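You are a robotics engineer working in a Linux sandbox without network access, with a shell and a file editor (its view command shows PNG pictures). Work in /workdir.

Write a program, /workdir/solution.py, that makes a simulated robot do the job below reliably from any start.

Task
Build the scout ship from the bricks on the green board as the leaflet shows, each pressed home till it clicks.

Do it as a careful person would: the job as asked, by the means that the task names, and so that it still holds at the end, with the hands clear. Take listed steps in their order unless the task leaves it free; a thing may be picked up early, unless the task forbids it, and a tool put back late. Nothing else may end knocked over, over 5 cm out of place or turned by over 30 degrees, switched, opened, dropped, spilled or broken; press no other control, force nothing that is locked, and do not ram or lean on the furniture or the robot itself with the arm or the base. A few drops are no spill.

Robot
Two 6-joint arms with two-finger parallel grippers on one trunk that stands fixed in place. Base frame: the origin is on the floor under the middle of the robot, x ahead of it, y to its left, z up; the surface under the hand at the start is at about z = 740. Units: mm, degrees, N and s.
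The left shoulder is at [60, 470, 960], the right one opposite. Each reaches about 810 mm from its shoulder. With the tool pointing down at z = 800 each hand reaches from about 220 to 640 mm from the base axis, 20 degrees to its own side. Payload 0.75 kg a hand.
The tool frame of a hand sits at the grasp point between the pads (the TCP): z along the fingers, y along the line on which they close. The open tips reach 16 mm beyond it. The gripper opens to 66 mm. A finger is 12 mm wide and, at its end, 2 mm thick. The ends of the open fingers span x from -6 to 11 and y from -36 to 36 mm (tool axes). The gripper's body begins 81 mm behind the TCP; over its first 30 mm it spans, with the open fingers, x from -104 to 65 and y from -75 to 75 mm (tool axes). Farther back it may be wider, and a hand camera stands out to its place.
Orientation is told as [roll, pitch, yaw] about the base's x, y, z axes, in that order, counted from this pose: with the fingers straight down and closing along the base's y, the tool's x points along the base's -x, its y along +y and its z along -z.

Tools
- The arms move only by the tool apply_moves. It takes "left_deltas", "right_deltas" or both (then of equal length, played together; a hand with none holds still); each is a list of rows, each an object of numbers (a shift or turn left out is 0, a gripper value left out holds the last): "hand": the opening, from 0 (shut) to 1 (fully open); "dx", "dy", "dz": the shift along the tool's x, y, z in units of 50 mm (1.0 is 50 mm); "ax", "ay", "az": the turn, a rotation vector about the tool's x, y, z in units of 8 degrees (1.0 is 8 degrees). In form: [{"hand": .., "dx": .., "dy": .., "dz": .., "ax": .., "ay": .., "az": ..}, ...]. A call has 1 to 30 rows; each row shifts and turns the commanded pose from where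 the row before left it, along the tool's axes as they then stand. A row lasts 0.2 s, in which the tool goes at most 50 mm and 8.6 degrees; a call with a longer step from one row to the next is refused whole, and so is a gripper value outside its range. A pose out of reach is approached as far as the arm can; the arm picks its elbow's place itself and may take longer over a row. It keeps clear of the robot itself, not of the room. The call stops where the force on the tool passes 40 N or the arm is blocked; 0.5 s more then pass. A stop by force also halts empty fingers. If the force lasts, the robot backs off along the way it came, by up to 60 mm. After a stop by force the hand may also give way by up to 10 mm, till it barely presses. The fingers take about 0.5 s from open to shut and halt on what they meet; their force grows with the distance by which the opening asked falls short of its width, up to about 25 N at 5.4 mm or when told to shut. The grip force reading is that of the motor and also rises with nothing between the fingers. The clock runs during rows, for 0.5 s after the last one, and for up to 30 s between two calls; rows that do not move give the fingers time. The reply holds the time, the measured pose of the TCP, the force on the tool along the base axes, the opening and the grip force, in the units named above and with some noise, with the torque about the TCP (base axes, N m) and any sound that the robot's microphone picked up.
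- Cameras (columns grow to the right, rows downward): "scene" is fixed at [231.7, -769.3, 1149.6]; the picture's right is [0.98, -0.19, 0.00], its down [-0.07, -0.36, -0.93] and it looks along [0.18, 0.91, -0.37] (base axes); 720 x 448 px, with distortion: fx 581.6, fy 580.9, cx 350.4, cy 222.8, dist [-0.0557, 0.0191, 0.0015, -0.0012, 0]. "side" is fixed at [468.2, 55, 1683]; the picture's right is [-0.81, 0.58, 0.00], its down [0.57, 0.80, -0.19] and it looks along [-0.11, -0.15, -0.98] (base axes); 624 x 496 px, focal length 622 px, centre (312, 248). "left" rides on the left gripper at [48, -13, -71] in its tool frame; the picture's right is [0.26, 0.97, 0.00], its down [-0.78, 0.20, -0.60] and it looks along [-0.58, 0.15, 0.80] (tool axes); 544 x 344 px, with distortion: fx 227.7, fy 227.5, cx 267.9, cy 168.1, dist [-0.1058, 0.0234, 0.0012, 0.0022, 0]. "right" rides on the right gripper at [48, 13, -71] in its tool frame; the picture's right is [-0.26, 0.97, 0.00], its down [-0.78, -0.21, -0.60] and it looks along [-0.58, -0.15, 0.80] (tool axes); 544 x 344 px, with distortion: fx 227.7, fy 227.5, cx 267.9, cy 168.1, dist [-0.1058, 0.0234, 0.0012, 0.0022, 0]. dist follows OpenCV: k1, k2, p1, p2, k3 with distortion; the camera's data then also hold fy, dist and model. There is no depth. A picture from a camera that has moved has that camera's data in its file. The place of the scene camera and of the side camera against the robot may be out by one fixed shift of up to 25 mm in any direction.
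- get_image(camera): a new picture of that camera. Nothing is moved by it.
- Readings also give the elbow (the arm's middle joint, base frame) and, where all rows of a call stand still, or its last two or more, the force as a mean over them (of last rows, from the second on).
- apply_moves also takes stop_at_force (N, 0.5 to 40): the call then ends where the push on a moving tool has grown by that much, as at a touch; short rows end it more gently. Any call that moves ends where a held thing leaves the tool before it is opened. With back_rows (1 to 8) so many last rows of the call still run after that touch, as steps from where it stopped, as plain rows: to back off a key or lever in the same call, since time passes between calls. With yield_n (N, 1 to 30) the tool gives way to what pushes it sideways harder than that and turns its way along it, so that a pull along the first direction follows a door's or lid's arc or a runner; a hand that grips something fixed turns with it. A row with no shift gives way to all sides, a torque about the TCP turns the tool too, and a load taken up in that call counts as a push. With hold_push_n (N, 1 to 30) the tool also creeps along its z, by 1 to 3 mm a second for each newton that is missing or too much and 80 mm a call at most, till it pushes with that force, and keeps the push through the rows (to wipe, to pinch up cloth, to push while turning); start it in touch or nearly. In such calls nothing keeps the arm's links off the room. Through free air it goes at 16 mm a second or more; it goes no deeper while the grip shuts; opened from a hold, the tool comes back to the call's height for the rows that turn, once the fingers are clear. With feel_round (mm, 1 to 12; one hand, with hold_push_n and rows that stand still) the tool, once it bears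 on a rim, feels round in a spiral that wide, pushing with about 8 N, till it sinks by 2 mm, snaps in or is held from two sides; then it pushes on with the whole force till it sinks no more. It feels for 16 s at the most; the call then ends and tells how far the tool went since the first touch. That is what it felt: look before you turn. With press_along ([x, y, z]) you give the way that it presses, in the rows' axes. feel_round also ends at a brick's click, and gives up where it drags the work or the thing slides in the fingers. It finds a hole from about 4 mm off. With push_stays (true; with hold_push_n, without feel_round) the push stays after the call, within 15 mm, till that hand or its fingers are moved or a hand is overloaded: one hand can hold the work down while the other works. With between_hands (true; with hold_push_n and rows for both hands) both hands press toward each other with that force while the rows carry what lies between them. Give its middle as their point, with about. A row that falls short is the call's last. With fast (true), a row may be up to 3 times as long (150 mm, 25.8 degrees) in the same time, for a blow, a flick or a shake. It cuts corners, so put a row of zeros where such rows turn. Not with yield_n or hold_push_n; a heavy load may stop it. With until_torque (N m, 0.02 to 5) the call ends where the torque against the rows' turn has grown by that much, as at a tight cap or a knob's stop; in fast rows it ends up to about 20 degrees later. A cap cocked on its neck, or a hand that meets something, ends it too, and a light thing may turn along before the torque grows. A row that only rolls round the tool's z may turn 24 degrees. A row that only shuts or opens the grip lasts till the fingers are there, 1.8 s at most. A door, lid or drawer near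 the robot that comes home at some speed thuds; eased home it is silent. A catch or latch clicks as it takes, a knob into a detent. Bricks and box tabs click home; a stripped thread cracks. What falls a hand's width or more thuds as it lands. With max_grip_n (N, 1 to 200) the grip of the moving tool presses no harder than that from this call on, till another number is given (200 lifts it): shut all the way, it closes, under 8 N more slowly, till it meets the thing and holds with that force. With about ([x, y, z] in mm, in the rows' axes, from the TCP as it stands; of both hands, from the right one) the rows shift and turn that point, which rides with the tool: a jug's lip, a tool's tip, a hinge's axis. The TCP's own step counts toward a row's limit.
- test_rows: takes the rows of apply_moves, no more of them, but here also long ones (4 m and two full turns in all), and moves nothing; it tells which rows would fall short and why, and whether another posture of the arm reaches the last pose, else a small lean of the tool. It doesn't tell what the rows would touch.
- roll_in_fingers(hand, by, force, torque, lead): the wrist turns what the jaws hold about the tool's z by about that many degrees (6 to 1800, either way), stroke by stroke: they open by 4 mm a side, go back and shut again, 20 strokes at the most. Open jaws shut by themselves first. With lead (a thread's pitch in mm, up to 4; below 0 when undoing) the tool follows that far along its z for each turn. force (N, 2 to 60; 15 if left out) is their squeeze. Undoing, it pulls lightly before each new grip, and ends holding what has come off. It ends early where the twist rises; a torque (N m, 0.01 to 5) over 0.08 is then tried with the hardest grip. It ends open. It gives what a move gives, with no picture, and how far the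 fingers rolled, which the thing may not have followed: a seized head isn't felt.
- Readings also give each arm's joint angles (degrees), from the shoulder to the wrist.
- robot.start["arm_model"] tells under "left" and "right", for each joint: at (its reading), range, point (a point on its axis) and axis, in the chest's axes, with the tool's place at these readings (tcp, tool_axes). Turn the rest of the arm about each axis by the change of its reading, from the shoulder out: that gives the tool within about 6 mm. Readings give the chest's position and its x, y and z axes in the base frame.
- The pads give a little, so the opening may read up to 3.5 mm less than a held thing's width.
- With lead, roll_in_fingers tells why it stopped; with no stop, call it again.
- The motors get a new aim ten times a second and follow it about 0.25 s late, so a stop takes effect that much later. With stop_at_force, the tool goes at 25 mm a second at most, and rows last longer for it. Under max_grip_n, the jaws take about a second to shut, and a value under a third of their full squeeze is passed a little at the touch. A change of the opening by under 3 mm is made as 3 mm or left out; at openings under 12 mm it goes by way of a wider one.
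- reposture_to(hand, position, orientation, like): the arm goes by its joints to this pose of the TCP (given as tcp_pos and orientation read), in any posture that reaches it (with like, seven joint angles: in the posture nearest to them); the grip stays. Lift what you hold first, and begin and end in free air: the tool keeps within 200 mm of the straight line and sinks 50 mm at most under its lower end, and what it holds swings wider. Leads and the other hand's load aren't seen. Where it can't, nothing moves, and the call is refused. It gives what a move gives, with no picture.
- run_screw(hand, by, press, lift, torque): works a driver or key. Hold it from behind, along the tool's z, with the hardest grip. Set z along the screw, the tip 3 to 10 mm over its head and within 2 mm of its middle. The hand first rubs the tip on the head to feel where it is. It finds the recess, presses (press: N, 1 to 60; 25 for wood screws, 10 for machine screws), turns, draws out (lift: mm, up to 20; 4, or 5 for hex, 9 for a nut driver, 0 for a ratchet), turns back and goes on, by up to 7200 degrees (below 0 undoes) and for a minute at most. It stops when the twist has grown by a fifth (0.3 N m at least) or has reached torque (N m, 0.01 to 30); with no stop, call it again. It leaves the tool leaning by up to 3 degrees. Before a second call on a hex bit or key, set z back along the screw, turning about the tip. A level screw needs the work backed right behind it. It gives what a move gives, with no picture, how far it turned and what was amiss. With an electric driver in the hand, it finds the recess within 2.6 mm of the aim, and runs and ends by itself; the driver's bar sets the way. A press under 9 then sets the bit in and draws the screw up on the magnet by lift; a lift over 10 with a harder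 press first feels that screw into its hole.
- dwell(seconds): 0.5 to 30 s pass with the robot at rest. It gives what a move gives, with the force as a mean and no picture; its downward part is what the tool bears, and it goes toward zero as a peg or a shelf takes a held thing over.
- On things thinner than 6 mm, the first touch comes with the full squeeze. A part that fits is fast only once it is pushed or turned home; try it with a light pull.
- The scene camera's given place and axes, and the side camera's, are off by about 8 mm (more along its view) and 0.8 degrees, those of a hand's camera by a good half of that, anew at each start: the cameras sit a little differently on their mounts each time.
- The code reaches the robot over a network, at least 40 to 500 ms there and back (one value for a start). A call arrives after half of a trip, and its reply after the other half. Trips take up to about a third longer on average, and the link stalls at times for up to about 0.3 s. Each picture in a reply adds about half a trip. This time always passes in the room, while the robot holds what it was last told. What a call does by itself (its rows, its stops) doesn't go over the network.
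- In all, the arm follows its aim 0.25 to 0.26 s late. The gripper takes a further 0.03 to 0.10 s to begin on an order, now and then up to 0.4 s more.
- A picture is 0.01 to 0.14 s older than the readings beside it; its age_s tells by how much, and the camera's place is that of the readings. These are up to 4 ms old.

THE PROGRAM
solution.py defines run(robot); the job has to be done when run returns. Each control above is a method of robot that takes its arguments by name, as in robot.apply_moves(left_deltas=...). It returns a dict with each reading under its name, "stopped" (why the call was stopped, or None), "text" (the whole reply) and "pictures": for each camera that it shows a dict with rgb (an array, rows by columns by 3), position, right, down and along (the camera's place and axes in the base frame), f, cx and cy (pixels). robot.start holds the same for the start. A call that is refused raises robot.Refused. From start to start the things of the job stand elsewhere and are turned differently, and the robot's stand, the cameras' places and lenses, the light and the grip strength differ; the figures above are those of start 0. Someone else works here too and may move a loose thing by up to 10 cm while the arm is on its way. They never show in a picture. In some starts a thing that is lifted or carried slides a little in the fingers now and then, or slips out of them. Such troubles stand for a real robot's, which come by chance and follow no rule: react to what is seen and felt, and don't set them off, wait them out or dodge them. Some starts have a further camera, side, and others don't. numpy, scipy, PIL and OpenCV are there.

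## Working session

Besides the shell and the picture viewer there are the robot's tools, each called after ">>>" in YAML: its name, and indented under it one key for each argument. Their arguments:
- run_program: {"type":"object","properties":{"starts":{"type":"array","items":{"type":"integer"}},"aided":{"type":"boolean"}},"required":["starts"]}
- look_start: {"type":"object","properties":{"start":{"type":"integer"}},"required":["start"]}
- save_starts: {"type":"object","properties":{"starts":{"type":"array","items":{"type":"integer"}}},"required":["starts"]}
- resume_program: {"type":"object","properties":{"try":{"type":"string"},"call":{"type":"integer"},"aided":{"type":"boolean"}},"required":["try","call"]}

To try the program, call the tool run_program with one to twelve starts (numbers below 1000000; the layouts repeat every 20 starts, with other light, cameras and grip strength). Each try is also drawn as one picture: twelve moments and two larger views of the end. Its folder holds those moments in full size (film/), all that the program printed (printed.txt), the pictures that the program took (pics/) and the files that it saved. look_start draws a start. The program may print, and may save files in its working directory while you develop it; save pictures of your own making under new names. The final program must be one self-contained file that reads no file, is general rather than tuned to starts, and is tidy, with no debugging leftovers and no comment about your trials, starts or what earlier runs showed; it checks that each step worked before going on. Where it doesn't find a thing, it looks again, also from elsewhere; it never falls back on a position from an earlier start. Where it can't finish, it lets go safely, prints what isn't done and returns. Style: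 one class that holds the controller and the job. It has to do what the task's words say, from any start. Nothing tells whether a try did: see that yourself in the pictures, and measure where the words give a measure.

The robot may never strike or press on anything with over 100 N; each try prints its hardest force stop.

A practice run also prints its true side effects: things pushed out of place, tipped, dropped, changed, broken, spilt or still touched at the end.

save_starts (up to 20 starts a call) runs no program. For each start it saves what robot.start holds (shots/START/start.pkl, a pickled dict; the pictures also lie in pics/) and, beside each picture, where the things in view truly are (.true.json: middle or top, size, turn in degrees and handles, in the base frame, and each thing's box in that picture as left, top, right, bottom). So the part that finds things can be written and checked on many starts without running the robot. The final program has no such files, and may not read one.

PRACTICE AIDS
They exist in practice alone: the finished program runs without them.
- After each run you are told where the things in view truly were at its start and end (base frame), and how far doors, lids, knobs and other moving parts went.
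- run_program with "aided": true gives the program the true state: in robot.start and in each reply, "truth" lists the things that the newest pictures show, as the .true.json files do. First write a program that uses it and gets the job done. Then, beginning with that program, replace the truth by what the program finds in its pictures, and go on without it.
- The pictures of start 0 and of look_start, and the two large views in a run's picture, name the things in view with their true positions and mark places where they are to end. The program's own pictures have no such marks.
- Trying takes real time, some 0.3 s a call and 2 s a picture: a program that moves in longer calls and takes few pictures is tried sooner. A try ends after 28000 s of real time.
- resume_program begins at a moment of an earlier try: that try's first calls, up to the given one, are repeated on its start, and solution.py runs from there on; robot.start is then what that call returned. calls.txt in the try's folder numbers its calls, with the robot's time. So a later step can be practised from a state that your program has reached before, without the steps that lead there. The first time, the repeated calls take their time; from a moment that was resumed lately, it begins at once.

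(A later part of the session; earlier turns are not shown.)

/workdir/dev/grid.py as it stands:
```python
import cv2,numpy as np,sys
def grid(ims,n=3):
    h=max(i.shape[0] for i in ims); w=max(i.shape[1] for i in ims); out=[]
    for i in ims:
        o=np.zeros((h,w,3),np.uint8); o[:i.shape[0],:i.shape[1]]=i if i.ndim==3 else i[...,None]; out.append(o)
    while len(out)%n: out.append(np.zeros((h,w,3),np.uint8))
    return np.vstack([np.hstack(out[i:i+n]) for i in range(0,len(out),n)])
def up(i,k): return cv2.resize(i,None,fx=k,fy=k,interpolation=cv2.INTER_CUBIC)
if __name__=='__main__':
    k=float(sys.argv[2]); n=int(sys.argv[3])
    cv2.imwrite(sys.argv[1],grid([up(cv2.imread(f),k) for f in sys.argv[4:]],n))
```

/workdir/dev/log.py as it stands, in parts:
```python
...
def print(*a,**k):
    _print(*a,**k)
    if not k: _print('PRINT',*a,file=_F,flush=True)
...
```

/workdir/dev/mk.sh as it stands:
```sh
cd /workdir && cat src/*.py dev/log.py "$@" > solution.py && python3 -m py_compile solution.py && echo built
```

```bash
cd /workdir; sed -n 60,148p runs/057_start142/o.txt | cut -c1-190; python3 dev/ov.py 057_start142 $(sed -n 60,150p runs/057_start142/o.txt | grep "  view" | awk '{print $2}' | tail -6)
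```

```text
  view 25 t=137 l {'b': (24, 24), 'p': (58, 58)} [485.35  -9.3  -89.95 431.76  24.03 -20.49] 9
      seen [ 0.43 -2.34 15.66 -0.22 -0.51  0.16]
  grip 25 31 [ 0.12 -0.49  0.41] 14.8
      t=139 [ 1.49 -1.7   6.67 -0.11 -0.28 -0.05] [1.2, -1.1, 0.6] 14.8
      t=140 [ 0.11 -1.48  5.96 -0.1   0.01 -0.06] [1.4, -2.5, -1.7] 14.8
LAND t=140
      t=141 [ 1.26 -1.15  2.32 -0.4  -0.4  -0.1 ] [-0.7, 0.9, 7.7] 14.8
  landed [ 0.97 -1.16  1.7 ] inhand [-0.17  0.13] [-0.7, 0.9, 7.7]
      t=142 [ 1.12 -1.01  1.32 -0.5  -0.59  0.12] [2.9, -5.4, 7.8] 14.8
      t=143 [ 1.03 -0.96  1.33 -0.5  -0.7  -0.07] [1.9, -4.1, 5.7] 14.8
      t=144 [ 0.9  -0.91  1.33 -0.51 -0.7  -0.17] [3.1, -5.8, 7.1] 14.8
      t=145 [ 0.19  0.25  1.3  -0.4  -0.31 -0.19] [-0.7, -0.8, 5.7] 14.8
  slid t=145 [0 0] [0.19 0.25 1.3 ] [-0.7, -0.8, 5.7]
      t=146 [ 0.1   0.38  1.27 -0.3  -0.2  -0.1 ] [-3.2, 2.1, 14.2] 14.8
      t=147 [ 0.15  0.35  1.2  -0.4  -0.3  -0.09] [1.1, -1.8, 21.2] 14.8
      t=148 [ 0.12  0.45  0.89 -0.4  -0.3  -0.08] [1.2, -2.4, 22.6] 14.8
      t=150 [-0.02  0.68 -0.39 -0.49 -0.41 -0.06] [3.6, -4.8, 25.6] 14.8
      t=151 [-0.08  0.56 -1.09 -0.49 -0.41 -0.06] [2.7, -5.6, 26.4] 14.8
      t=152 [-0.11  0.67 -1.29 -0.49 -0.4   0.04] [3.0, -2.5, 28.5] 14.8
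      t=154 [-0.27  0.7  -1.59 -0.49 -0.31 -0.06] [2.1, -1.2, 30.7] 14.8
      t=155 [-0.4   0.76 -1.79 -0.49 -0.31 -0.06] [2.7, -5.6, 36.5] 14.8
    t=156 ['stopped in row 3 (left hand): the force on the tool passed its limit at 41 N (the readings are from after the stop); the commanded pose is now the measured one']
      t=156 [-0.35  0.46 -1.99 -0.49 -0.41 -0.05] [1.6, -3.0, 4.3] 14.8
  pushed t=156 inf [-0.35  0.46 -1.99 -0.49 -0.41 -0.05] clicks 0
LET_GO t=156
    fingers 25 24.7 z 754.71
PRESS t=160
  view 26 t=160 l {'b': (37, 37), 'p': (75, 77)} [485.35  -9.3  -89.95 430.39  24.65 -20.48] 10
      seen [ 3.85 -1.86 28.32]
  showing 26 1.0
  spot [0.8 0. ]
    fingers 6 5.3 z 790.92
      t=163 [-1.5   1.93  6.47] [-3.2, 4.6, 1.1] 5.3
      t=164 [-2.47 -0.56  3.97] [-3.9, 4.6, 0.2] 5.3
      t=165 [-1.41  0.6   3.77] [-2.6, 3.7, 0.3] 5.3
      t=166 [0.45 0.49 4.71] [-0.4, -0.3, -1.2] 5.3
      t=167 [1.04 1.   1.54] [-1.0, 1.8, 4.7] 5.3
      t=168 [1.13 1.03 1.44] [-2.5, 3.8, 15.3] 5.3
      t=170 [1.18 1.08 1.42] [0.9, -0.1, 21.7] 5.3
      t=171 [1.25 1.1  1.42] [-2.7, 3.8, 22.2] 5.3
      t=172 [1.25 1.1  1.42] [-2.5, 3.3, 30.8] 5.3
      t=174 [1.34 1.14 1.42] [-0.8, 2.9, 32.6] 5.3
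    t=175 ['stopped in row 3 (left hand): the force on the tool passed its limit at 44 N (the readings are from after the stop); the commanded pose is now the measured one']
      t=175 [1.16 0.86 1.42] [0.4, -2.3, 4.8] 5.3
  pushed t=175 inf [1.16 0.86 1.42] clicks 0
    fingers 25 24.3 z 798.9
  view 27 t=179 l {'b': (43, 43), 'p': (84, 86)} [485.35  -9.29 -89.96 430.22  24.65 -20.47] 10
      seen [ 6.75 -2.16 36.3 ]
  showing 27 1.0
  spot [ 1.2 -0.4]
    fingers 0 0.0 z 799.0
      t=182 [-8.56  2.3   7.85] [1.7, 0.3, 1.5] 0.0
      t=183 [-11.39   3.06   3.35] [-0.7, 1.1, -0.1] 0.0
      t=184 [-8.83  2.64  4.53] [-0.4, -0.5, -1.4] 0.0
      t=185 [-8.97  1.71  6.43] [2.3, -4.8, -2.0] 0.0
      t=186 [-9.48  1.34  1.31] [1.2, -1.7, 3.2] 0.0
      t=188 [-10.33   1.36  -0.21] [-1.1, 0.1, 11.9] 0.0
      t=189 [-10.24   1.5   -0.21] [2.7, -3.0, 20.1] 0.0
      t=190 [-10.29   1.51  -0.23] [0.4, 0.8, 21.0] 0.0
      t=192 [-10.27   1.49  -0.31] [0.9, -0.4, 27.5] 0.0
      t=193 [-10.18   1.53  -0.31] [-0.6, 0.3, 32.5] 0.0
      t=194 [-10.18   1.64  -0.41] [2.4, -4.9, 38.4] 0.0
    t=195 ['stopped in row 3 (left hand): the force on the tool passed its limit at 43 N (the readings are from after the stop); the commanded pose is now the measured one']
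      t=195 [-10.38   1.32  -0.19] [1.9, -1.5, 3.0] 0.0
  pushed t=195 inf [-10.38   1.32  -0.19] clicks 0
    fingers 25 25.1 z 801.49
  view 28 t=199 l {'b': (46, 46), 'p': (80, 82)} [485.4   -9.28 -89.96 430.52  24.59 -20.39] 10
      seen [-5.32 -2.12 39.02]
  showing 28 1.0
  spot [0.8 0.4]
    fingers 0 0.0 z 801.92
      t=203 [11.94 -1.9   5.39] [-2.8, 3.6, 0.5] 0.0
      t=204 [13.98 -3.16  3.27] [0.8, -1.3, 0.4] 0.0
      t=206 [13.38 -2.67  1.28] [3.0, -3.8, 11.9] 0.0
      t=207 [13.35 -2.57  1.28] [2.5, -2.9, 18.4] 0.0
      t=208 [13.28 -2.48  1.28] [-0.9, 1.0, 19.7] 0.0
      t=209 [13.33 -2.49  1.2 ] [-0.4, 0.9, 25.0] 0.0
      t=211 [13.28 -2.37  1.28] [1.9, -1.8, 29.1] 0.0
      t=212 [13.42 -2.66  1.2 ] [3.2, -5.6, 35.3] 0.0
      t=213 [13.24 -2.37  1.28] [0.1, -0.3, 38.0] 0.0
    t=214 ['stopped in row 3 (left hand): the force on the tool passed its limit at 47 N (the readings are from after the stop); the commanded pose is now the measured one']
      t=214 [11.48 -3.73  0.1 ] [2.4, -3.0, 0.5] 4.2
  pushed t=214 inf [11.48 -3.73  0.1 ] clicks 0
    fingers 25 25.1 z 797.71
  view 29 t=218 l {'b': (38, 39), 'p': (85, 99)} [485.38  -9.28 -89.96 430.34  25.01 -20.4 ] 11
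      seen None
  showing 29 0.09
PRINT white brick: it has come off its seat
RECOVER t=218
```

View /workdir/view/a.png

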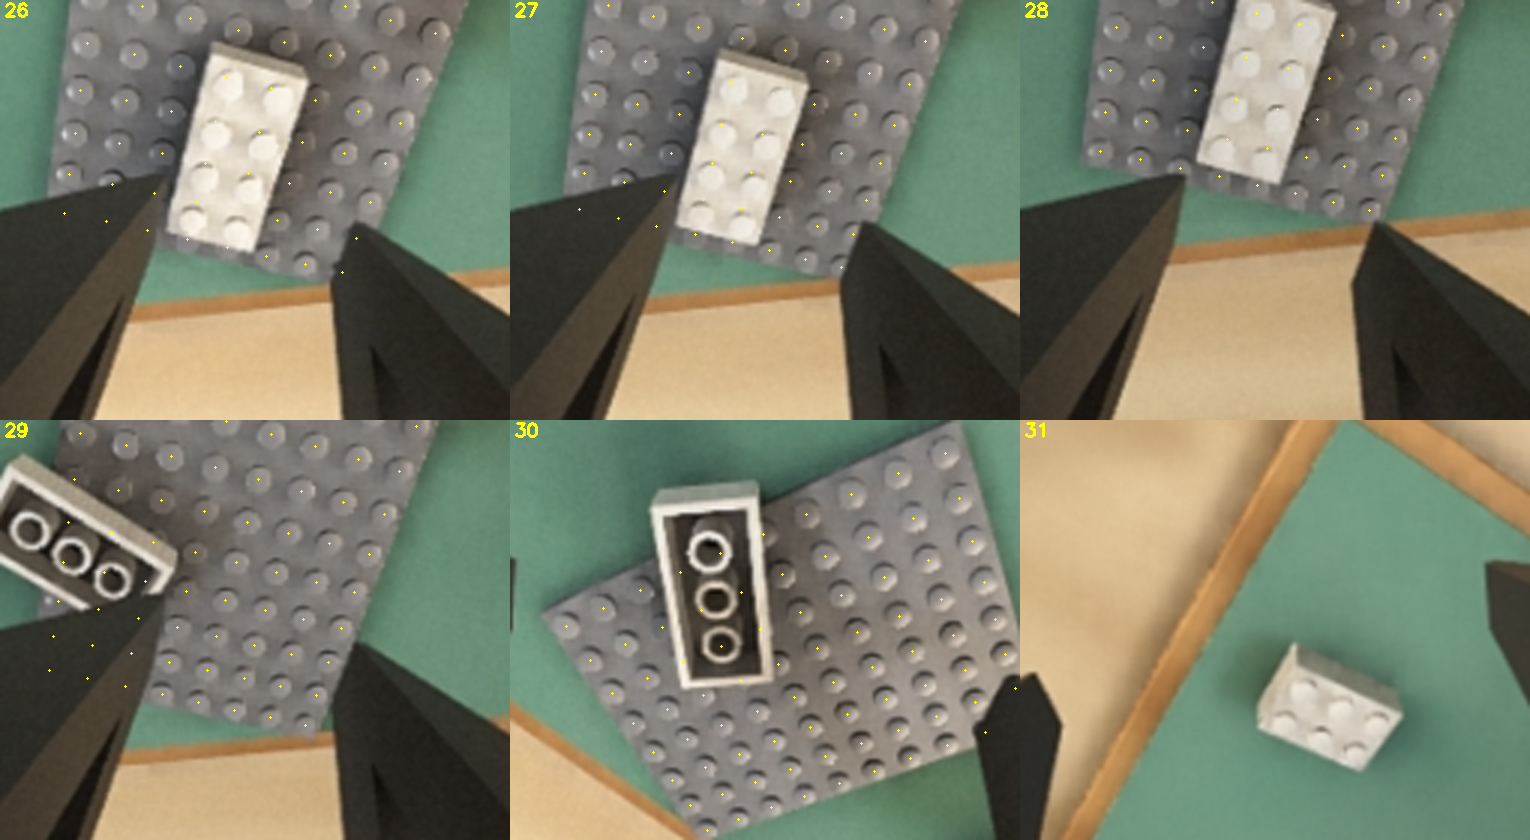

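```bash
cd /workdir; cat > dev/ps.py <<'E'
import glob,re
for f in sorted(glob.glob('runs/04[678]_*/o.txt')+glob.glob('runs/05[37]_*/o.txt')):
    seq=None;c0=0;col=''
    L=open(f).read().split('\n')+['=====']
    clicks=0
    for l in L:
        if seq is not None and l.startswith(('LET_GO','=====','TAKE','HOVER','RECOVER','  lifted','    close goal')):
            print(f[5:-6],col,' '.join(seq)); seq=None
        if l.startswith('===== '): col=l.split()[1]+l.split('[')[1].split()[0]
        if l.startswith('PRESS'): seq=[]; c0=clicks
        if l.startswith('  pushed'):
            clicks=int(l.split()[-1])
            if seq is not None:
                m=re.findall(r'\[([^\]]*)\]',l); z=m[0].split()[2] if m else '?'
                seq.append(f"z{z}"+('CLICK' if clicks>c0 else ''))
        if seq is not None and l.startswith('  spot'): seq.append('('+','.join(re.findall(r'\[([^\]]*)\]',l)[0].split())+')')
        if seq is not None and l.startswith('PRINT'): seq.append(l[6:])
E
python3 dev/ps.py > /tmp/ps.txt; wc -l /tmp/ps.txt; echo first-click: $(grep -cE '^\S+ \S+ \S+ z\S+CLICK' /tmp/ps.txt); grep -vE '^\S+ \S+ \S+ z\S+CLICK' /tmp/ps.txt | cut -c1-200
```

```text
156 /tmp/ps.txt
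first-click: 40
046_start63 white-16. z1.92 z2.2
046_start63 white-16. z2.53
046_start63 white-16. z0.75CLICK
046_start66 white-16. z-0.04CLICK
046_start66 blue-16. z1.8 z1.68 z1.81 z1.59 z-0.1
046_start66 blue-16. z0.1CLICK
046_start67 white-16. z0.11CLICK
046_start67 blue-16. z0.11CLICK
046_start67 white-20. z1.83 z1.83 z0.32 z0.17CLICK
046_start68 white-16. z-0.28CLICK
046_start68 blue-16. z1.38 z0.77 z0.35 z-0.67 z1.14
046_start68 blue-16. z-0.11CLICK
046_start68 black0. z-0.13CLICK
046_start70 white-16. z-0.2CLICK
046_start70 black0. z1.21 z1.12 z1.46 z1.61 z1.44
046_start70 black0. black brick: it has come off its seat
046_start73 white-16. z0.94CLICK
046_start74 white-16. z-0.05CLICK
046_start74 yellow8. z-0.32CLICK
046_start74 blue-16. z-0.45CLICK
046_start74 white-20. z-0.17CLICK
046_start75 white-16. z1.51 z0.22 z0.16CLICK
046_start75 black0. z0.03CLICK
046_start76 white-16. z0.57CLICK
046_start76 blue-16. z1.99 z0.83 z1.88 z2.09 z-0.1
046_start77 white-16. z0.03CLICK
046_start77 white-20. z0.36CLICK
046_start79 white-16. z1.57 z1.15 z1.41 z1.5 z1.28
046_start79 white-16. z0.02CLICK
046_start79 blue-16. z0.01CLICK
047_start110 white-16. z-0.27CLICK
047_start110 orange24. z-0.05CLICK
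047_start110 black0. z1.39 z1.44 z1.29 z1.08 z1.68
047_start115 white-16. z-0.29CLICK
047_start115 orange24. z1.14 z0.84 z1.41 z1.8 z1.2
047_start115 orange24. z1.37 z1.47 z1.43 z1.58 z1.12
047_start119 white-16. z0.06CLICK
047_start119 blue-16. z0.02CLICK
047_start82 white-16. z0.9CLICK
047_start84 white-16. z0.33CLICK
047_start84 yellow8. z2.24 z0.39 yellow brick: it has come off its seat
047_start84 blue-16. z1.99 z1.82 z-0.03 z0.25CLICK
047_start84 black0. z0.22CLICK
047_start85 orange24. z2.18 z1.86 z1.56 z-0.98CLICK
047_start89 white-16. z0.21CLICK
047_start91 orange24. z2.13 z0.58 z0.36 z0.55 z0.42
047_start92 white-16. z0.24CLICK
047_start92 red-24. z0.61CLICK The scout ship is built.
047_start98 white-16. z0.CLICK
047_start98 blue-16. z2.16 z0.34 z-0.49 z0.05 z0.43
047_start98 red-24. z0.CLICK The scout ship is built.
048_start120 blue-16. z-0.2CLICK
048_start121 yellow8. z0.31CLICK
048_start122 white-16. z0.47CLICK
048_start122 orange24. z2.59 z2.17 z2.1 z1.23 z?
048_start122 orange24. z3.34 z3.25 z3.49
048_start122 orange24. z3.25 z1.87 z2.97 z3.18 z3.56
048_start122 orange24. z2.92 z2.27 z2.35 z1.76 z0.44
048_start122 orange24. z0.24 z-1.1 z-0.05 z-0.4 z-0.43
048_start123 white-16. z2.5
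048_start123 white-16. z2.02 z0.49 z0.23 z0.08 z0.22
048_start123 blue-16. z2.58 z1. z0.9 z0.6CLICK
048_start124 blue-16. z1.42 z1.61 z-0.09 z0.1 z1.9
048_start124 blue-16. z0.27CLICK
048_start125 white-16. z1.85 z? z0.93CLICK
048_start125 yellow8. z2.02 z2.53
048_start125 white-20. z0.26CLICK
048_start125 black0. z1.91 z2.38
048_start126 white-16. z0.04CLICK
048_start126 blue-16. z0.23CLICK
048_start127 white-20. z0.24CLICK
048_start127 red-24. z0.56CLICK The scout ship is built.
048_start129 white-16. z0.21CLICK
048_start129 blue-16. z1.77 z1.88 z0.6 z0.91 z2.13
048_start129 blue-16. z0.57CLICK
048_start129 white-20. z2.59 z2.97
048_start129 red-24. z1.03CLICK The scout ship is built.
048_start81 white-16. z0.1CLICK
048_start81 white-20. z-0.03CLICK
048_start81 black0. z-0.13CLICK
048_start82 white-16. z0.51CLICK
048_start82 blue-16. z2.74
048_start82 blue-16. z0.84CLICK
048_start82 white-20. z1.04CLICK
053_start131 yellow8. (5.2,0.) (5.2,0.)
053_start131 orange24. (0.4,0.8) z2.37 (0.4,0.4) z0.52 (0.,0.) z0.83CLICK
053_start132 blue-16. (0.8,-0.4) z1.54 (0.4,-0.4) z1.45 (0.4,-1.6) z-0.11 (0.8,-0.4) z0.2CLICK
053_start133 yellow8. (0.,-0.8) z2.32 (0.,-0.8)
053_start135 yellow8. (2.4,-1.6) (2.4,-1.2)
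053_start135 orange24. (-0.4,-4.) (-0.4,-4.)
053_start135 orange24. orange brick: the plate isn't where it was
053_start135 orange24. (0.,2.8) z0.77 (-0.8,2.8) z0.81 (1.6,4.8) (-1.6,4.8)
053_start136 yellow8. (0.,-0.4) z2.29 (0.4,-0.4)
053_start136 yellow8. (0.,-0.4) z2.16 (0.,-0.4) z2.19 (0.,-0.4) z0.62CLICK
053_start136 orange24. (0.,-0.4) z1.84 (0.4,-0.8) z2.26 (0.,-0.8)
053_start136 orange24. (2.4,0.4) (2.4,0.4)
053_start136 blue-16. (0.4,0.4) z1.67 (0.4,0.) z0.39CLICK
053_start136 black0. (0.8,0.) z1.97 (0.8,-0.4) z2.19 (0.8,-0.8) z1.7 (0.4,0.) z1.29 (0.4,-0.4) z1.93 (0.4,-0.4)
053_start137 white-16. (-1.6,0.4) z2.07 (-2.4,0.) (-2.4,0.)
053_start137 yellow8. (0.4,0.4) z1.84 (0.4,0.4) z0.31CLICK
053_start137 black0. (1.6,-2.) (1.6,-2.)
053_start137 black0. (1.2,0.) z1.97 (0.8,-0.4) z0.12 (0.4,1.2) z1.54 (0.,1.6) z1.65 (0.4,1.6) z0.08 (0.4,1.6)
053_start139 blue-16. (0.4,0.4) z1.18 (0.8,0.8) z-0.07 (0.4,0.4) z1.75 (0.4,1.2) z1.44 (0.4,2.) (0.8,2.)
053_start139 blue-16. (0.4,0.8) z1.91 (0.4,0.4) z-0.6CLICK
053_start139 black0. black brick: it has come off its seat
053_start140 blue-16. (1.6,-0.4) z2.28 (1.6,-0.4)
053_start141 white-20. (1.6,-0.4) z1.44 (1.2,0.) z1.48 (0.8,0.4) z0.58 (-0.4,0.) z-0.34CLICK
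057_start142 white-16. (0.8,0.) z1.42 (1.2,-0.4) z-0.19 (0.8,0.4) z0.1 white brick: it has come off its seat
057_start143 red-24. (0.,-0.4) z0.82 (0.8,0.) z-1.48CLICK The scout ship is built.
057_start144 yellow8. (1.6,-1.6) (1.6,-1.6)
057_start144 blue-16. (0.4,-0.8) z2.04 (0.4,-0.4) z0.2CLICK
057_start144 black0. (12.,0.8) (11.6,0.8)
057_start145 white-16. (0.4,0.) z0.89 (0.4,0.) z? (0.,0.) z0.54 (0.,0.) z?CLICK
057_start146 white-16. (2.,-1.2) (2.,-1.6)
057_start146 blue-16. (0.4,-1.2) z1.54 (0.8,-0.8) z0.06CLICK
057_start148 orange24. (1.2,-0.4) z2. (1.2,-0.8) z2.12 (1.2,-0.4) z2.12 (2.,-1.6) (1.6,-1.6)
```

```bash
cd /workdir; awk 'length>120' src/*.py; sh dev/mk.sh; rm -rf bak/src_058; cp -r src bak/src_058
```

```text
built
```

>>> run_program:
  starts: [142,148,175,180,181,182,183,184,185,186,187,188]

```text
start 142: the program ran to its end; ended at 857 s after 606 calls; force stops 0; side effects: none; picture: runs/058_start142/film.png
truly, at the start (base frame, mm): grey base plate middle [425.0, 24.0, 750.0], turned 160.0 degrees; white two-by-four brick middle [509.0, -129.0, 754.0], turned -116.0 degrees; yellow two-by-two brick middle [347.0, 171.0, 746.0], turned -168.0 degrees; orange two-by-two sloped brick middle [417.0, -52.0, 754.0], turned 127.0 degrees; blue two-by-two sloped brick middle [438.0, 262.0, 746.0], turned -82.0 degrees; blue two-by-two sloped brick middle [530.0, 55.0, 754.0], turned 64.0 degrees; white two-by-three brick middle [405.0, -116.0, 754.0], turned -88.0 degrees; black two-by-two sloped brick middle [468.0, 104.0, 754.0], turned 90.0 degrees; red two-by-two sloped brick middle [535.0, -31.0, 754.0], turned 133.0 degrees; purple two-by-two brick middle [406.0, 140.0, 754.0], turned -86.0 degrees; building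 board middle [480.0, -10.0, 744.0], turned -90.0 degrees
truly, at the end (base frame, mm): grey base plate middle [413.0, 19.0, 750.0], turned 159.0 degrees; white two-by-four brick middle [398.0, 25.0, 757.0], turned -21.0 degrees; yellow two-by-two brick middle [421.0, 16.0, 757.0], turned -20.0 degrees; orange two-by-two sloped brick middle [436.0, 11.0, 757.0], turned -21.0 degrees; blue two-by-two sloped brick middle [393.0, 10.0, 757.0], turned -111.0 degrees; blue two-by-two sloped brick middle [404.0, 40.0, 757.0], turned 69.0 degrees; white two-by-three brick middle [394.0, 26.0, 766.0], turned 159.0 degrees; black two-by-two sloped brick middle [413.0, 19.0, 766.0], turned -21.0 degrees; red two-by-two sloped brick middle [391.0, 28.0, 776.0], turned -21.0 degrees; purple two-by-two brick middle [406.0, 140.0, 754.0], turned -86.0 degrees
white brick: the white brick isn't where it was
The scout ship is built.

start 148: the program ran to its end; ended at 699 s after 592 calls; force stops 2, the hardest at 41 N; side effects: none; picture: runs/058_start148/film.png
truly, at the start (base frame, mm): grey base plate middle [331.0, -110.0, 750.0], turned -89.0 degrees; white two-by-four brick middle [393.0, -227.0, 754.0], turned -95.0 degrees; yellow two-by-two brick middle [406.0, 96.0, 750.0], turned 138.0 degrees; orange two-by-two sloped brick middle [441.0, -50.0, 754.0], turned 55.0 degrees; blue two-by-two sloped brick middle [302.0, 161.0, 746.0], turned 72.0 degrees; blue two-by-two sloped brick middle [383.0, -46.0, 754.0], turned -32.0 degrees; white two-by-three brick middle [411.0, -6.0, 754.0], turned -84.0 degrees; black two-by-two sloped brick middle [258.0, -59.0, 748.0], turned 97.0 degrees; red two-by-two sloped brick middle [413.0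, -188.0, 754.0], turned 179.0 degrees; purple two-by-two brick middle [306.0, 41.0, 754.0], turned -86.0 degrees; building board middle [380.0, -110.0, 744.0], turned -90.0 degrees; scout ship leaflet middle [638.0, -114.0, 873.0], turned -87.0 degrees
truly, at the end (base frame, mm): grey base plate middle [330.0, -110.0, 750.0], turned -89.0 degrees; white two-by-four brick middle [330.0, -94.0, 757.0], turned -89.0 degrees; yellow two-by-two brick middle [330.0, -118.0, 757.0], turned -179.0 degrees; orange two-by-two sloped brick middle [331.0, -134.0, 757.0], turned -89.0 degrees; blue two-by-two sloped brick middle [314.0, -95.0, 757.0], turned -179.0 degrees; blue two-by-two sloped brick middle [346.0, -94.0, 757.0], turned 1.0 degrees; white two-by-three brick middle [330.0, -90.0, 766.0], turned -89.0 degrees; black two-by-two sloped brick middle [330.0, -110.0, 766.0], turned -89.0 degrees; red two-by-two sloped brick middle [330.0, -86.0, 776.0], turned -89.0 degrees; building board middle [380.0, -109.0, 744.0], turned -90.0 degrees; purple two-by-two brick middle [306.0, 42.0, 754.0], turned -86.0 degrees
The scout ship is built.

start 175: the program ran to its end; ended at 756 s after 532 calls; force stops 0; side effects: none; picture: runs/058_start175/film.png
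truly, at the start (base frame, mm): grey base plate middle [407.0, -71.0, 750.0], turned -38.0 degrees; white two-by-four brick middle [462.0, -176.0, 754.0], turned 31.0 degrees; yellow two-by-two brick middle [412.0, 188.0, 746.0], turned 35.0 degrees; orange two-by-two sloped brick middle [509.0, -59.0, 754.0], turned 88.0 degrees; blue two-by-two sloped brick middle [463.0, 90.0, 754.0], turned -83.0 degrees; blue two-by-two sloped brick middle [519.0, -107.0, 754.0], turned -101.0 degrees; white two-by-three brick middle [474.0, 32.0, 754.0], turned -151.0 degrees; black two-by-two sloped brick middle [422.0, 50.0, 754.0], turned 11.0 degrees; red two-by-two sloped brick middle [512.0, -143.0, 754.0], turned -92.0 degrees; purple two-by-two brick middle [406.0, 90.0, 754.0], turned -86.0 degrees; building board middle [480.0, -60.0, 744.0], turned -90.0 degrees
truly, at the end (base frame, mm): grey base plate middle [419.0, -55.0, 750.0], turned -39.0 degrees; white two-by-four brick middle [407.0, -45.0, 757.0], turned -39.0 degrees; yellow two-by-two brick middle [426.0, -60.0, 757.0], turned 51.0 degrees; orange two-by-two sloped brick middle [438.0, -70.0, 757.0], turned -39.0 degrees; blue two-by-two sloped brick middle [397.0, -58.0, 757.0], turned -129.0 degrees; blue two-by-two sloped brick middle [417.0, -33.0, 757.0], turned 51.0 degrees; white two-by-three brick middle [404.0, -43.0, 766.0], turned -39.0 degrees; black two-by-two sloped brick middle [419.0, -55.0, 766.0], turned -39.0 degrees; red two-by-two sloped brick middle [401.0, -40.0, 776.0], turned -39.0 degrees; purple two-by-two brick middle [406.0, 91.0, 754.0], turned -86.0 degrees
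blue brick: the left hand has no place to look from
The scout ship is built.

start 180: the program ran to its end; ended at 576 s after 442 calls; force stops 0; side effects: none; picture: runs/058_start180/film.png
truly, at the start (base frame, mm): grey base plate middle [361.0, -111.0, 750.0], turned 82.0 degrees; white two-by-four brick middle [393.0, -221.0, 754.0], turned 28.0 degrees; yellow two-by-two brick middle [310.0, 10.0, 748.0], turned 104.0 degrees; orange two-by-two sloped brick middle [352.0, -30.0, 754.0], turned -169.0 degrees; blue two-by-two sloped brick middle [415.0, 157.0, 746.0], turned 103.0 degrees; blue two-by-two sloped brick middle [389.0, -29.0, 754.0], turned 103.0 degrees; white two-by-three brick middle [400.0, 8.0, 754.0], turned -159.0 degrees; black two-by-two sloped brick middle [445.0, -225.0, 754.0], turned 122.0 degrees; red two-by-two sloped brick middle [467.0, -61.0, 754.0], turned 83.0 degrees; purple two-by-two brick middle [356.0, 41.0, 754.0], turned -86.0 degrees; building board middle [430.0, -110.0, 744.0], turned -90.0 degrees; scout ship leaflet middle [708.0, -94.0, 873.0], turned -92.0 degrees
truly, at the end (base frame, mm): grey base plate middle [355.0, -119.0, 750.0], turned 83.0 degrees; white two-by-four brick middle [353.0, -135.0, 757.0], turned 83.0 degrees; yellow two-by-two brick middle [356.0, -111.0, 757.0], turned 173.0 degrees; orange two-by-two sloped brick middle [358.0, -95.0, 757.0], turned 83.0 degrees; blue two-by-two sloped brick middle [369.0, -137.0, 757.0], turned -7.0 degrees; blue two-by-two sloped brick middle [337.0, -133.0, 757.0], turned 173.0 degrees; white two-by-three brick middle [352.0, -139.0, 766.0], turned 83.0 degrees; black two-by-two sloped brick middle [355.0, -119.0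, 766.0], turned 83.0 degrees; red two-by-two sloped brick middle [352.0, -143.0, 776.0], turned 83.0 degrees; building board middle [430.0, -111.0, 744.0], turned -90.0 degrees; purple two-by-two brick middle [356.0, 40.0, 754.0], turned -86.0 degrees
The scout ship is built.

start 181: the program ran to its end; ended at 623 s after 511 calls; force stops 0; side effects: none; picture: runs/058_start181/film.png
truly, at the start (base frame, mm): grey base plate middle [331.0, -110.0, 750.0], turned -89.0 degrees; white two-by-four brick middle [256.0, -66.0, 748.0], turned -87.0 degrees; yellow two-by-two brick middle [277.0, 87.0, 753.0], turned -19.0 degrees; orange two-by-two sloped brick middle [436.0, -183.0, 754.0], turned 158.0 degrees; blue two-by-two sloped brick middle [350.0, 140.0, 746.0], turned 96.0 degrees; blue two-by-two sloped brick middle [428.0, -78.0, 754.0], turned -95.0 degrees; white two-by-three brick middle [360.0, -6.0, 754.0], turned 146.0 degrees; black two-by-two sloped brick middle [335.0, -217.0, 754.0], turned 72.0 degrees; red two-by-two sloped brick middle [375.0, -181.0, 754.0], turned 141.0 degrees; building board middle [380.0, -110.0, 744.0], turned -90.0 degrees; purple two-by-two brick middle [306.0, 40.0, 754.0], turned -86.0 degrees; scout ship leaflet middle [656.0, -58.0, 873.0], turned -79.0 degrees
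truly, at the end (base frame, mm): grey base plate middle [331.0, -113.0, 750.0], turned -89.0 degrees; white two-by-four brick middle [331.0, -129.0, 757.0], turned -89.0 degrees; yellow two-by-two brick middle [330.0, -105.0, 757.0], turned 91.0 degrees; orange two-by-two sloped brick middle [330.0, -89.0, 757.0], turned 91.0 degrees; blue two-by-two sloped brick middle [347.0, -129.0, 757.0], turned 1.0 degrees; blue two-by-two sloped brick middle [315.0, -129.0, 757.0], turned -179.0 degrees; white two-by-three brick middle [331.0, -133.0, 766.0], turned -89.0 degrees; black two-by-two sloped brick middle [331.0, -113.0, 766.0], turned 91.0 degrees; red two-by-two sloped brick middle [331.0, -137.0, 776.0], turned 91.0 degrees; building board middle [380.0, -110.0, 744.0], turned -90.0 degrees; purple two-by-two brick middle [306.0, 40.0, 754.0], turned -86.0 degrees
The scout ship is built.

start 182: the program ran to its end; ended at 800 s after 546 calls; force stops 0; side effects: none; picture: runs/058_start182/film.png
truly, at the start (base frame, mm): grey base plate middle [425.0, 24.0, 750.0], turned 160.0 degrees; white two-by-four brick middle [509.0, -129.0, 754.0], turned -116.0 degrees; yellow two-by-two brick middle [347.0, 171.0, 746.0], turned -168.0 degrees; orange two-by-two sloped brick middle [417.0, -52.0, 754.0], turned 127.0 degrees; blue two-by-two sloped brick middle [438.0, 262.0, 746.0], turned -82.0 degrees; blue two-by-two sloped brick middle [530.0, 55.0, 754.0], turned 64.0 degrees; white two-by-three brick middle [405.0, -116.0, 754.0], turned -88.0 degrees; black two-by-two sloped brick middle [468.0, 104.0, 754.0], turned 90.0 degrees; red two-by-two sloped brick middle [535.0, -31.0, 754.0], turned 133.0 degrees; purple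 two-by-two brick middle [406.0, 141.0, 754.0], turned -86.0 degrees; building board middle [480.0, -10.0, 744.0], turned -90.0 degrees
truly, at the end (base frame, mm): grey base plate middle [414.0, 24.0, 750.0], turned 155.0 degrees; white two-by-four brick middle [400.0, 31.0, 757.0], turned 155.0 degrees; yellow two-by-two brick middle [421.0, 21.0, 757.0], turned -25.0 degrees; orange two-by-two sloped brick middle [436.0, 14.0, 757.0], turned -25.0 degrees; blue two-by-two sloped brick middle [393.0, 16.0, 757.0], turned -115.0 degrees; blue two-by-two sloped brick middle [406.0, 45.0, 757.0], turned 65.0 degrees; white two-by-three brick middle [396.0, 32.0, 766.0], turned 155.0 degrees; black two-by-two sloped brick middle [414.0, 24.0, 766.0], turned -25.0 degrees; red two-by-two sloped brick middle [392.0, 34.0, 776.0], turned -24.0 degrees; purple two-by-two brick middle [406.0, 141.0, 754.0], turned -86.0 degrees
The scout ship is built.

start 183: the program ran to its end; ended at 908 s after 665 calls; force stops 0; side effects: none; picture: runs/058_start183/film.png
truly, at the start (base frame, mm): grey base plate middle [431.0, -10.0, 750.0], turned -89.0 degrees; white two-by-four brick middle [458.0, -117.0, 754.0], turned -91.0 degrees; yellow two-by-two brick middle [476.0, 173.0, 754.0], turned -170.0 degrees; orange two-by-two sloped brick middle [509.0, -9.0, 754.0], turned 88.0 degrees; blue two-by-two sloped brick middle [577.0, 124.0, 754.0], turned 55.0 degrees; blue two-by-two sloped brick middle [515.0, -42.0, 754.0], turned -132.0 degrees; white two-by-three brick middle [368.0, -68.0, 751.0], turned 3.0 degrees; black two-by-two sloped brick middle [394.0, 85.0, 754.0], turned -128.0 degrees; red two-by-two sloped brick middle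 [457.0, 66.0, 754.0], turned -37.0 degrees; purple two-by-two brick middle [406.0, 141.0, 754.0], turned -86.0 degrees; building board middle [480.0, -10.0, 744.0], turned -90.0 degrees
truly, at the end (base frame, mm): grey base plate middle [424.0, -4.0, 750.0], turned -89.0 degrees; white two-by-four brick middle [425.0, -20.0, 757.0], turned 91.0 degrees; yellow two-by-two brick middle [424.0, 4.0, 757.0], turned -89.0 degrees; orange two-by-two sloped brick middle [424.0, 20.0, 757.0], turned 91.0 degrees; blue two-by-two sloped brick middle [441.0, -20.0, 757.0], turned 1.0 degrees; blue two-by-two sloped brick middle [409.0, -20.0, 757.0], turned -179.0 degrees; white two-by-three brick middle [425.0, -24.0, 766.0], turned -89.0 degrees; black two-by-two sloped brick middle [424.0, -4.0, 767.0], turned 91.0 degrees; red two-by-two sloped brick middle [425.0, -28.0, 776.0], turned 91.0 degrees; purple two-by-two brick middle [406.0, 140.0, 754.0], turned -86.0 degrees
The scout ship is built.

start 184: the program ran to its end; ended at 1011 s after 635 calls; force stops 0; side effects: none; picture: runs/058_start184/film.png
truly, at the start (base frame, mm): grey base plate middle [332.0, -123.0, 750.0], turned -88.0 degrees; white two-by-four brick middle [257.0, -106.0, 748.0], turned 83.0 degrees; yellow two-by-two brick middle [346.0, 133.0, 746.0], turned 146.0 degrees; orange two-by-two sloped brick middle [363.0, -38.0, 754.0], turned -56.0 degrees; blue two-by-two sloped brick middle [296.0, 100.0, 746.0], turned 74.0 degrees; blue two-by-two sloped brick middle [428.0, -196.0, 754.0], turned 31.0 degrees; white two-by-three brick middle [261.0, -152.0, 749.0], turned 109.0 degrees; black two-by-two sloped brick middle [279.0, -50.0, 754.0],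 turned -36.0 degrees; red two-by-two sloped brick middle [324.0, -55.0, 754.0], turned 3.0 degrees; building board middle [381.0, -123.0, 744.0], turned -90.0 degrees; purple two-by-two brick middle [306.0, 27.0, 754.0], turned -86.0 degrees; scout ship leaflet middle [634.0, -157.0, 873.0], turned -83.0 degrees
truly, at the end (base frame, mm): grey base plate middle [329.0, -128.0, 750.0], turned -88.0 degrees; white two-by-four brick middle [330.0, -144.0, 757.0], turned 92.0 degrees; yellow two-by-two brick middle [329.0, -120.0, 757.0], turned 2.0 degrees; orange two-by-two sloped brick middle [328.0, -104.0, 757.0], turned 92.0 degrees; blue two-by-two sloped brick middle [346.0, -144.0, 757.0], turned 2.0 degrees; blue two-by-two sloped brick middle [314.0, -145.0, 757.0], turned -178.0 degrees; white two-by-three brick middle [330.0, -148.0, 766.0], turned -88.0 degrees; black two-by-two sloped brick middle [329.0, -128.0, 767.0], turned 92.0 degrees; red two-by-two sloped brick middle [330.0, -152.0, 776.0], turned 92.0 degrees; building board middle [381.0, -123.0, 744.0], turned -90.0 degrees; scout ship leaflet middle [634.0, -157.0, 873.0], turned -83.0 degrees
The scout ship is built.

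start 185: the program ran to its end; ended at 1249 s after 947 calls; force stops 5, the hardest at 45 N; side effects: none; picture: runs/058_start185/film.png
truly, at the start (base frame, mm): grey base plate middle [381.0, 40.0, 750.0], turned -89.0 degrees; white two-by-four brick middle [445.0, -78.0, 754.0], turned 59.0 degrees; yellow two-by-two brick middle [280.0, 163.0, 746.0], turned -129.0 degrees; orange two-by-two sloped brick middle [490.0, 46.0, 754.0], turned -144.0 degrees; blue two-by-two sloped brick middle [449.0, 231.0, 754.0], turned -35.0 degrees; blue two-by-two sloped brick middle [408.0, 122.0, 754.0], turned 105.0 degrees; white two-by-three brick middle [308.0, 75.0, 749.0], turned 127.0 degrees; black two-by-two sloped brick middle [459.0, 145.0, 754.0], turned 95.0 degrees; red two-by-two sloped brick middle [446.0, 16.0, 754.0], turned -49.0 degrees; building board middle [430.0, 40.0, 744.0], turned -90.0 degrees; purple two-by-two brick middle [356.0, 190.0, 754.0], turned -86.0 degrees; scout ship leaflet middle [686.0, 138.0, 873.0], turned -81.0 degrees
truly, at the end (base frame, mm): grey base plate middle [382.0, 42.0, 750.0], turned -88.0 degrees; white two-by-four brick middle [383.0, 26.0, 757.0], turned -88.0 degrees; yellow two-by-two brick middle [382.0, 50.0, 757.0], turned 92.0 degrees; orange two-by-two sloped brick middle [381.0, 66.0, 757.0], turned 92.0 degrees; blue two-by-two sloped brick middle [399.0, 27.0, 757.0], turned 2.0 degrees; blue two-by-two sloped brick middle [367.0, 26.0, 757.0], turned -178.0 degrees; white two-by-three brick middle [383.0, 22.0, 766.0], turned -88.0 degrees; black two-by-two sloped brick middle [382.0, 42.0, 766.0], turned 92.0 degrees; red two-by-two sloped brick middle [383.0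, 18.0, 776.0], turned 92.0 degrees; purple two-by-two brick middle [357.0, 189.0, 754.0], turned -86.0 degrees
white brick: the fingers didn't close squarely on the white brick
white brick: the fingers didn't close squarely on the white brick
white brick: the fingers didn't close squarely on the white brick
white brick: it sticks to the plate
white brick: it can't be gripped where it lies
white brick: no hand reaches the white brick's seat
white brick: the left hand was stopped on its way
orange brick: no hand reaches the orange brick's seat
The scout ship is built.

start 186: the program ran to its end; ended at 1300 s after 851 calls; force stops 1, the hardest at 41 N; side effects: none; picture: runs/058_start186/film.png
truly, at the start (base frame, mm): grey base plate middle [381.0, -60.0, 750.0], turned -89.0 degrees; white two-by-four brick middle [344.0, -130.0, 754.0], turned 118.0 degrees; yellow two-by-two brick middle [338.0, 172.0, 746.0], turned -28.0 degrees; orange two-by-two sloped brick middle [389.0, 13.0, 754.0], turned 39.0 degrees; blue two-by-two sloped brick middle [423.0, 149.0, 749.0], turned 115.0 degrees; blue two-by-two sloped brick middle [479.0, -93.0, 754.0], turned 77.0 degrees; white two-by-three brick middle [319.0, -83.0, 752.0], turned -150.0 degrees; black two-by-two sloped brick middle [414.0, 48.0, 754.0], turned -38.0 degrees; red two-by-two sloped brick middle [472.0, -132.0, 754.0], turned 28.0 degrees; purple two-by-two brick middle [356.0, 90.0, 754.0], turned -86.0 degrees; building board middle [430.0, -60.0, 744.0], turned -90.0 degrees; scout ship leaflet middle [698.0, -124.0, 873.0], turned -96.0 degrees
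truly, at the end (base frame, mm): grey base plate middle [379.0, -64.0, 750.0], turned -89.0 degrees; white two-by-four brick middle [379.0, -80.0, 757.0], turned 91.0 degrees; yellow two-by-two brick middle [379.0, -56.0, 757.0], turned 91.0 degrees; orange two-by-two sloped brick middle [379.0, -40.0, 757.0], turned 91.0 degrees; blue two-by-two sloped brick middle [395.0, -80.0, 757.0], turned 1.0 degrees; blue two-by-two sloped brick middle [363.0, -81.0, 757.0], turned -179.0 degrees; white two-by-three brick middle [379.0, -84.0, 766.0], turned 91.0 degrees; black two-by-two sloped brick middle [379.0, -64.0, 766.0], turned 90.0 degrees; red two-by-two sloped brick middle [379.0, -88.0, 776.0], turned 91.0 degrees; purple two-by-two brick middle [355.0, 89.0, 754.0], turned -86.0 degrees; building board middle [429.0, -61.0, 744.0], turned -90.0 degrees
The scout ship is built.

start 187: the program ran to its end; ended at 620 s after 459 calls; force stops 0; side effects: none; picture: runs/058_start187/film.png
truly, at the start (base frame, mm): grey base plate middle [331.0, -110.0, 750.0], turned -89.0 degrees; white two-by-four brick middle [384.0, -221.0, 754.0], turned 171.0 degrees; yellow two-by-two brick middle [366.0, 133.0, 746.0], turned 92.0 degrees; orange two-by-two sloped brick middle [397.0, -123.0, 754.0], turned -13.0 degrees; blue two-by-two sloped brick middle [428.0, 165.0, 746.0], turned -166.0 degrees; blue two-by-two sloped brick middle [372.0, -38.0, 754.0], turned -158.0 degrees; white two-by-three brick middle [269.0, -3.0, 752.0], turned 66.0 degrees; black two-by-two sloped brick middle [267.0, -65.0, 751.0], turned -127.0 degrees; red two-by-two sloped brick middle [440.0, -173.0, 754.0], turned 22.0 degrees; purple two-by-two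 brick middle [306.0, 40.0, 754.0], turned -86.0 degrees; building board middle [380.0, -110.0, 744.0], turned -90.0 degrees; scout ship leaflet middle [636.0, -217.0, 873.0], turned -82.0 degrees
truly, at the end (base frame, mm): grey base plate middle [328.0, -109.0, 750.0], turned -89.0 degrees; white two-by-four brick middle [328.0, -125.0, 757.0], turned 91.0 degrees; yellow two-by-two brick middle [328.0, -101.0, 757.0], turned 1.0 degrees; orange two-by-two sloped brick middle [327.0, -85.0, 757.0], turned 91.0 degrees; blue two-by-two sloped brick middle [344.0, -125.0, 757.0], turned 1.0 degrees; blue two-by-two sloped brick middle [312.0, -125.0, 757.0], turned -179.0 degrees; white two-by-three brick middle [328.0, -129.0, 766.0], turned -89.0 degrees; black two-by-two sloped brick middle [328.0, -109.0, 766.0], turned 91.0 degrees; red two-by-two sloped brick middle [328.0, -133.0, 776.0], turned 91.0 degrees; building board middle [380.0, -110.0, 744.0], turned -90.0 degrees; scout ship leaflet middle [636.0, -217.0, 873.0], turned -82.0 degrees; purple two-by-two brick middle [307.0, 41.0, 754.0], turned -86.0 degrees
The scout ship is built.

start 188: the program ran to its end; ended at 690 s after 554 calls; force stops 0; side effects: none; picture: runs/058_start188/film.png
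truly, at the start (base frame, mm): grey base plate middle [331.0, -110.0, 750.0], turned -89.0 degrees; white two-by-four brick middle [393.0, -227.0, 754.0], turned -95.0 degrees; yellow two-by-two brick middle [406.0, 96.0, 750.0], turned 138.0 degrees; orange two-by-two sloped brick middle [441.0, -50.0, 754.0], turned 55.0 degrees; blue two-by-two sloped brick middle [302.0, 161.0, 746.0], turned 72.0 degrees; blue two-by-two sloped brick middle [383.0, -46.0, 754.0], turned -32.0 degrees; white two-by-three brick middle [411.0, -6.0, 754.0], turned -84.0 degrees; black two-by-two sloped brick middle [258.0, -59.0, 748.0], turned 97.0 degrees; red two-by-two sloped brick middle [413.0, -188.0, 754.0], turned 179.0 degrees; building board middle [380.0, -110.0, 744.0], turned -90.0 degrees; purple two-by-two brick middle [306.0, 41.0, 754.0], turned -86.0 degrees; scout ship leaflet middle [638.0, -114.0, 873.0], turned -87.0 degrees
truly, at the end (base frame, mm): grey base plate middle [335.0, -112.0, 750.0], turned -90.0 degrees; white two-by-four brick middle [335.0, -96.0, 757.0], turned -90.0 degrees; yellow two-by-two brick middle [335.0, -120.0, 757.0], turned 90.0 degrees; orange two-by-two sloped brick middle [335.0, -136.0, 757.0], turned -90.0 degrees; blue two-by-two sloped brick middle [319.0, -96.0, 757.0], turned -180.0 degrees; blue two-by-two sloped brick middle [351.0, -96.0, 757.0], turned 0.0 degrees; white two-by-three brick middle [335.0, -92.0, 766.0], turned -90.0 degrees; black two-by-two sloped brick middle [335.0, -112.0, 766.0], turned -90.0 degrees; red two-by-two sloped brick middle [335.0, -88.0, 776.0], turned -90.0 degrees; building board middle [380.0, -109.0, 744.0], turned -90.0 degrees; purple two-by-two brick middle [307.0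, 42.0, 754.0], turned -86.0 degrees
The scout ship is built.
```

```bash
cd /workdir; cat src/*.py > solution.py; python3 -m py_compile solution.py && cp solution.py bak/solution_058.py; grep -n "PRINT\|=====\|TAKE\|  fit \|TIP\|SET_DOWN\|lifted\|stopped\|heard" runs/058_start185/o.txt | cut -c1-170 | head -70
```

```text
20:===== white [-16.   0.   0.] t=70
23:  fit white [309.2   77.28 748.42] (67, False, 13, 127, '2x3', 170)
28:  fit white [ 488.88 -117.92  753.22] (141, True, 0, -126, '2x4', 141)
29:TAKE t=96 white right cost 29 open 46 tooltilt 0 q [  40.   54.   60.   -2.   66. -107.] want [ -4.55   0.   -19.3   -0.02  -0.02  90.  ]
36:  lifted True
39:SET_DOWN t=110
46:  fit white [354.43 -49.26 753.05] (250, True, 0, 70, '2x4', 999)
49:  fit white [354.21 -49.9  753.07] (271, True, 0, -110, '2x4', 999)
50:TAKE t=135 white left cost 15 open 30 tooltilt 8 q [ -57.   60.   48.  -10.   67. -127.] want [ -4.61   0.   -21.3    0.    -8.     0.  ]
57:  lifted True
87:    t=180 ['stopped in row 3 (left hand): the force on the tool passed its limit at 41 N (the readings are from after the stop); the commanded pose is now the measured
107:    t=198 ['stopped in row 3 (left hand): the force on the tool passed its limit at 45 N (the readings are from after the stop); the commanded pose is now the measure
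116:    t=216 ['stopped in row 2 (left hand): the force on the tool passed its limit at 43 N (the readings are from after the stop); the commanded pose is now the measure
143:    t=239 ['stopped in row 1 (left hand): the held thing left the tool; the commanded pose is now the measured one']
146:PRINT white brick: the fingers didn't close squarely on the white brick
155:  fit white [377.49  19.49 757.89] (114, True, 0, -73, '2x4', 999)
156:TAKE t=254 white left cost 0 open 30 tooltilt 0 q [-54.  54.  59.  -3.  67.  16.] want [ -3.75   0.   -20.6    0.     0.   180.  ]
169:  lifted True
214:    t=304 ['stopped in row 3 (left hand): the force on the tool passed its limit at 42 N (the readings are from after the stop); the commanded pose is now the measure
234:    t=324 ['stopped in row 2 (left hand): the force on the tool passed its limit at 44 N (the readings are from after the stop); the commanded pose is now the measure
263:PRINT white brick: the fingers didn't close squarely on the white brick
273:  fit white [362.15  29.87 757.71] (48, True, 0, 180, '2x4', 999)
274:  fit white [343.49  31.83 762.89] (26, False, 19, -8, '2x4', 26)
275:TAKE t=378 white left cost 4 open 30 tooltilt 0 q [-54.  50.  67.  -3.  63. -57.] want [ -3.75   0.   -20.6    0.     0.   180.  ]
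281:PRINT white brick: the fingers didn't close squarely on the white brick
290:  fit white [348.88  30.27 757.5 ] (85, False, 12, 2, '2x4', 85)
291:TAKE t=422 white left cost 7 open 30 tooltilt 12 q [-59.  44.  79.  10.  52. -72.] want [ -4.53   0.   -19.3    0.    -0.25   0.  ]
298:  lifted False
302:PRINT white brick: it sticks to the plate
311:  fit white [348.03  34.77 757.62] (153, False, 17, 0, '2x4', 999)
312:PRINT white brick: it can't be gripped where it lies
319:  fit white [348.35  34.29 757.45] (136, False, 17, 1, '2x4', 136)
320:TAKE t=500 white left cost 10 open 30 tooltilt 12 q [-60.  43.  82.  10.  50. 108.] want [ -4.95   0.   -19.28   7.55   0.   179.84]
329:  lifted True
332:SET_DOWN t=526
339:  fit white [353.49 133.86 752.97] (168, True, 0, 20, '2x4', 999)
341:PRINT white brick: no hand reaches the white brick's seat
343:TAKE t=545 white left cost 0 open 30 tooltilt 0 q [-47.  36.  96.  -3.  48. -70.] want [ -5.35   0.   -20.6    0.     0.     0.  ]
350:  lifted True
354:    t=560 ['stopped in row 3 (left hand): the held thing left the tool; the commanded pose is now the measured one']
355:PRINT white brick: the left hand was stopped on its way
361:  fit white [356.81 128.83 752.99] (122, True, 0, 25, '2x4', 122)
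362:TAKE t=572 white left cost 0 open 30 tooltilt 0 q [-47.  36.  94.  -4.  49. -75.] want [ -5.35   0.   -20.6    0.     0.     0.  ]
369:  lifted True
412:    t=624 ['heard: click']
420:===== yellow [8. 0. 0.] t=627
423:  fit yellow [280.44 164.91 744.68] (100, True, 0, 51, '2x2', 999)
424:TAKE t=633 yellow left cost 30 open 30 tooltilt 15 q [-45.  27. 117. -29.  37. 102.] want [ -6.82   0.   -21.39   0.    15.     0.  ]
431:  lifted True
545:    t=755 ['heard: click']
553:===== orange [24.  0.  0.] t=757
556:  fit orange [490.33  46.79 753.09] (104, True, 0, -147, 'slope', 999)
558:PRINT orange brick: no hand reaches the orange brick's seat
562:  fit orange [490.55  47.28 753.01] (67, True, 0, -144, 'slope', 999)
563:TAKE t=781 orange right cost 49 open 30 tooltilt 32 q [  54.   59.   56.  -18.   35. -154.] want [ -1.05   0.   -20.27   0.   -32.01   0.  ]
570:  lifted True
573:SET_DOWN t=797
580:  fit orange [269.63  11.97 745.07] (67, True, 0, -40, 'slope', 999)
581:TAKE t=824 orange left cost 0 open 30 tooltilt 0 q [-64.  46.  77.  -3.  57. -28.] want [ -5.35   0.   -20.6    0.     0.     0.  ]
588:  lifted True
620:    t=865 ['heard: click']
631:===== blue [-16.  16.   0.] t=869
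634:  fit blue [408.12 123.22 752.88] (69, True, 0, 105, 'slope', 999)
635:TAKE t=874 blue left cost 0 open 30 tooltilt 0 q [ -43.   42.   84.   -3.   54. -151.] want [ -5.35   0.   -20.6    0.     0.     0.  ]
642:  lifted True
669:    t=916 ['heard: click']
680:===== blue [-16. -16.   0.] t=920
683:  fit blue [449.3  231.47 753.05] (84, True, 0, -35, 'slope', 999)
684:TAKE t=926 blue left cost 2 open 30 tooltilt 0 q [-30.  38.  92.  -3.  51.   2.] want [ -5.35   0.   -20.6    0.     0.     0.  ]
693:  lifted True
```

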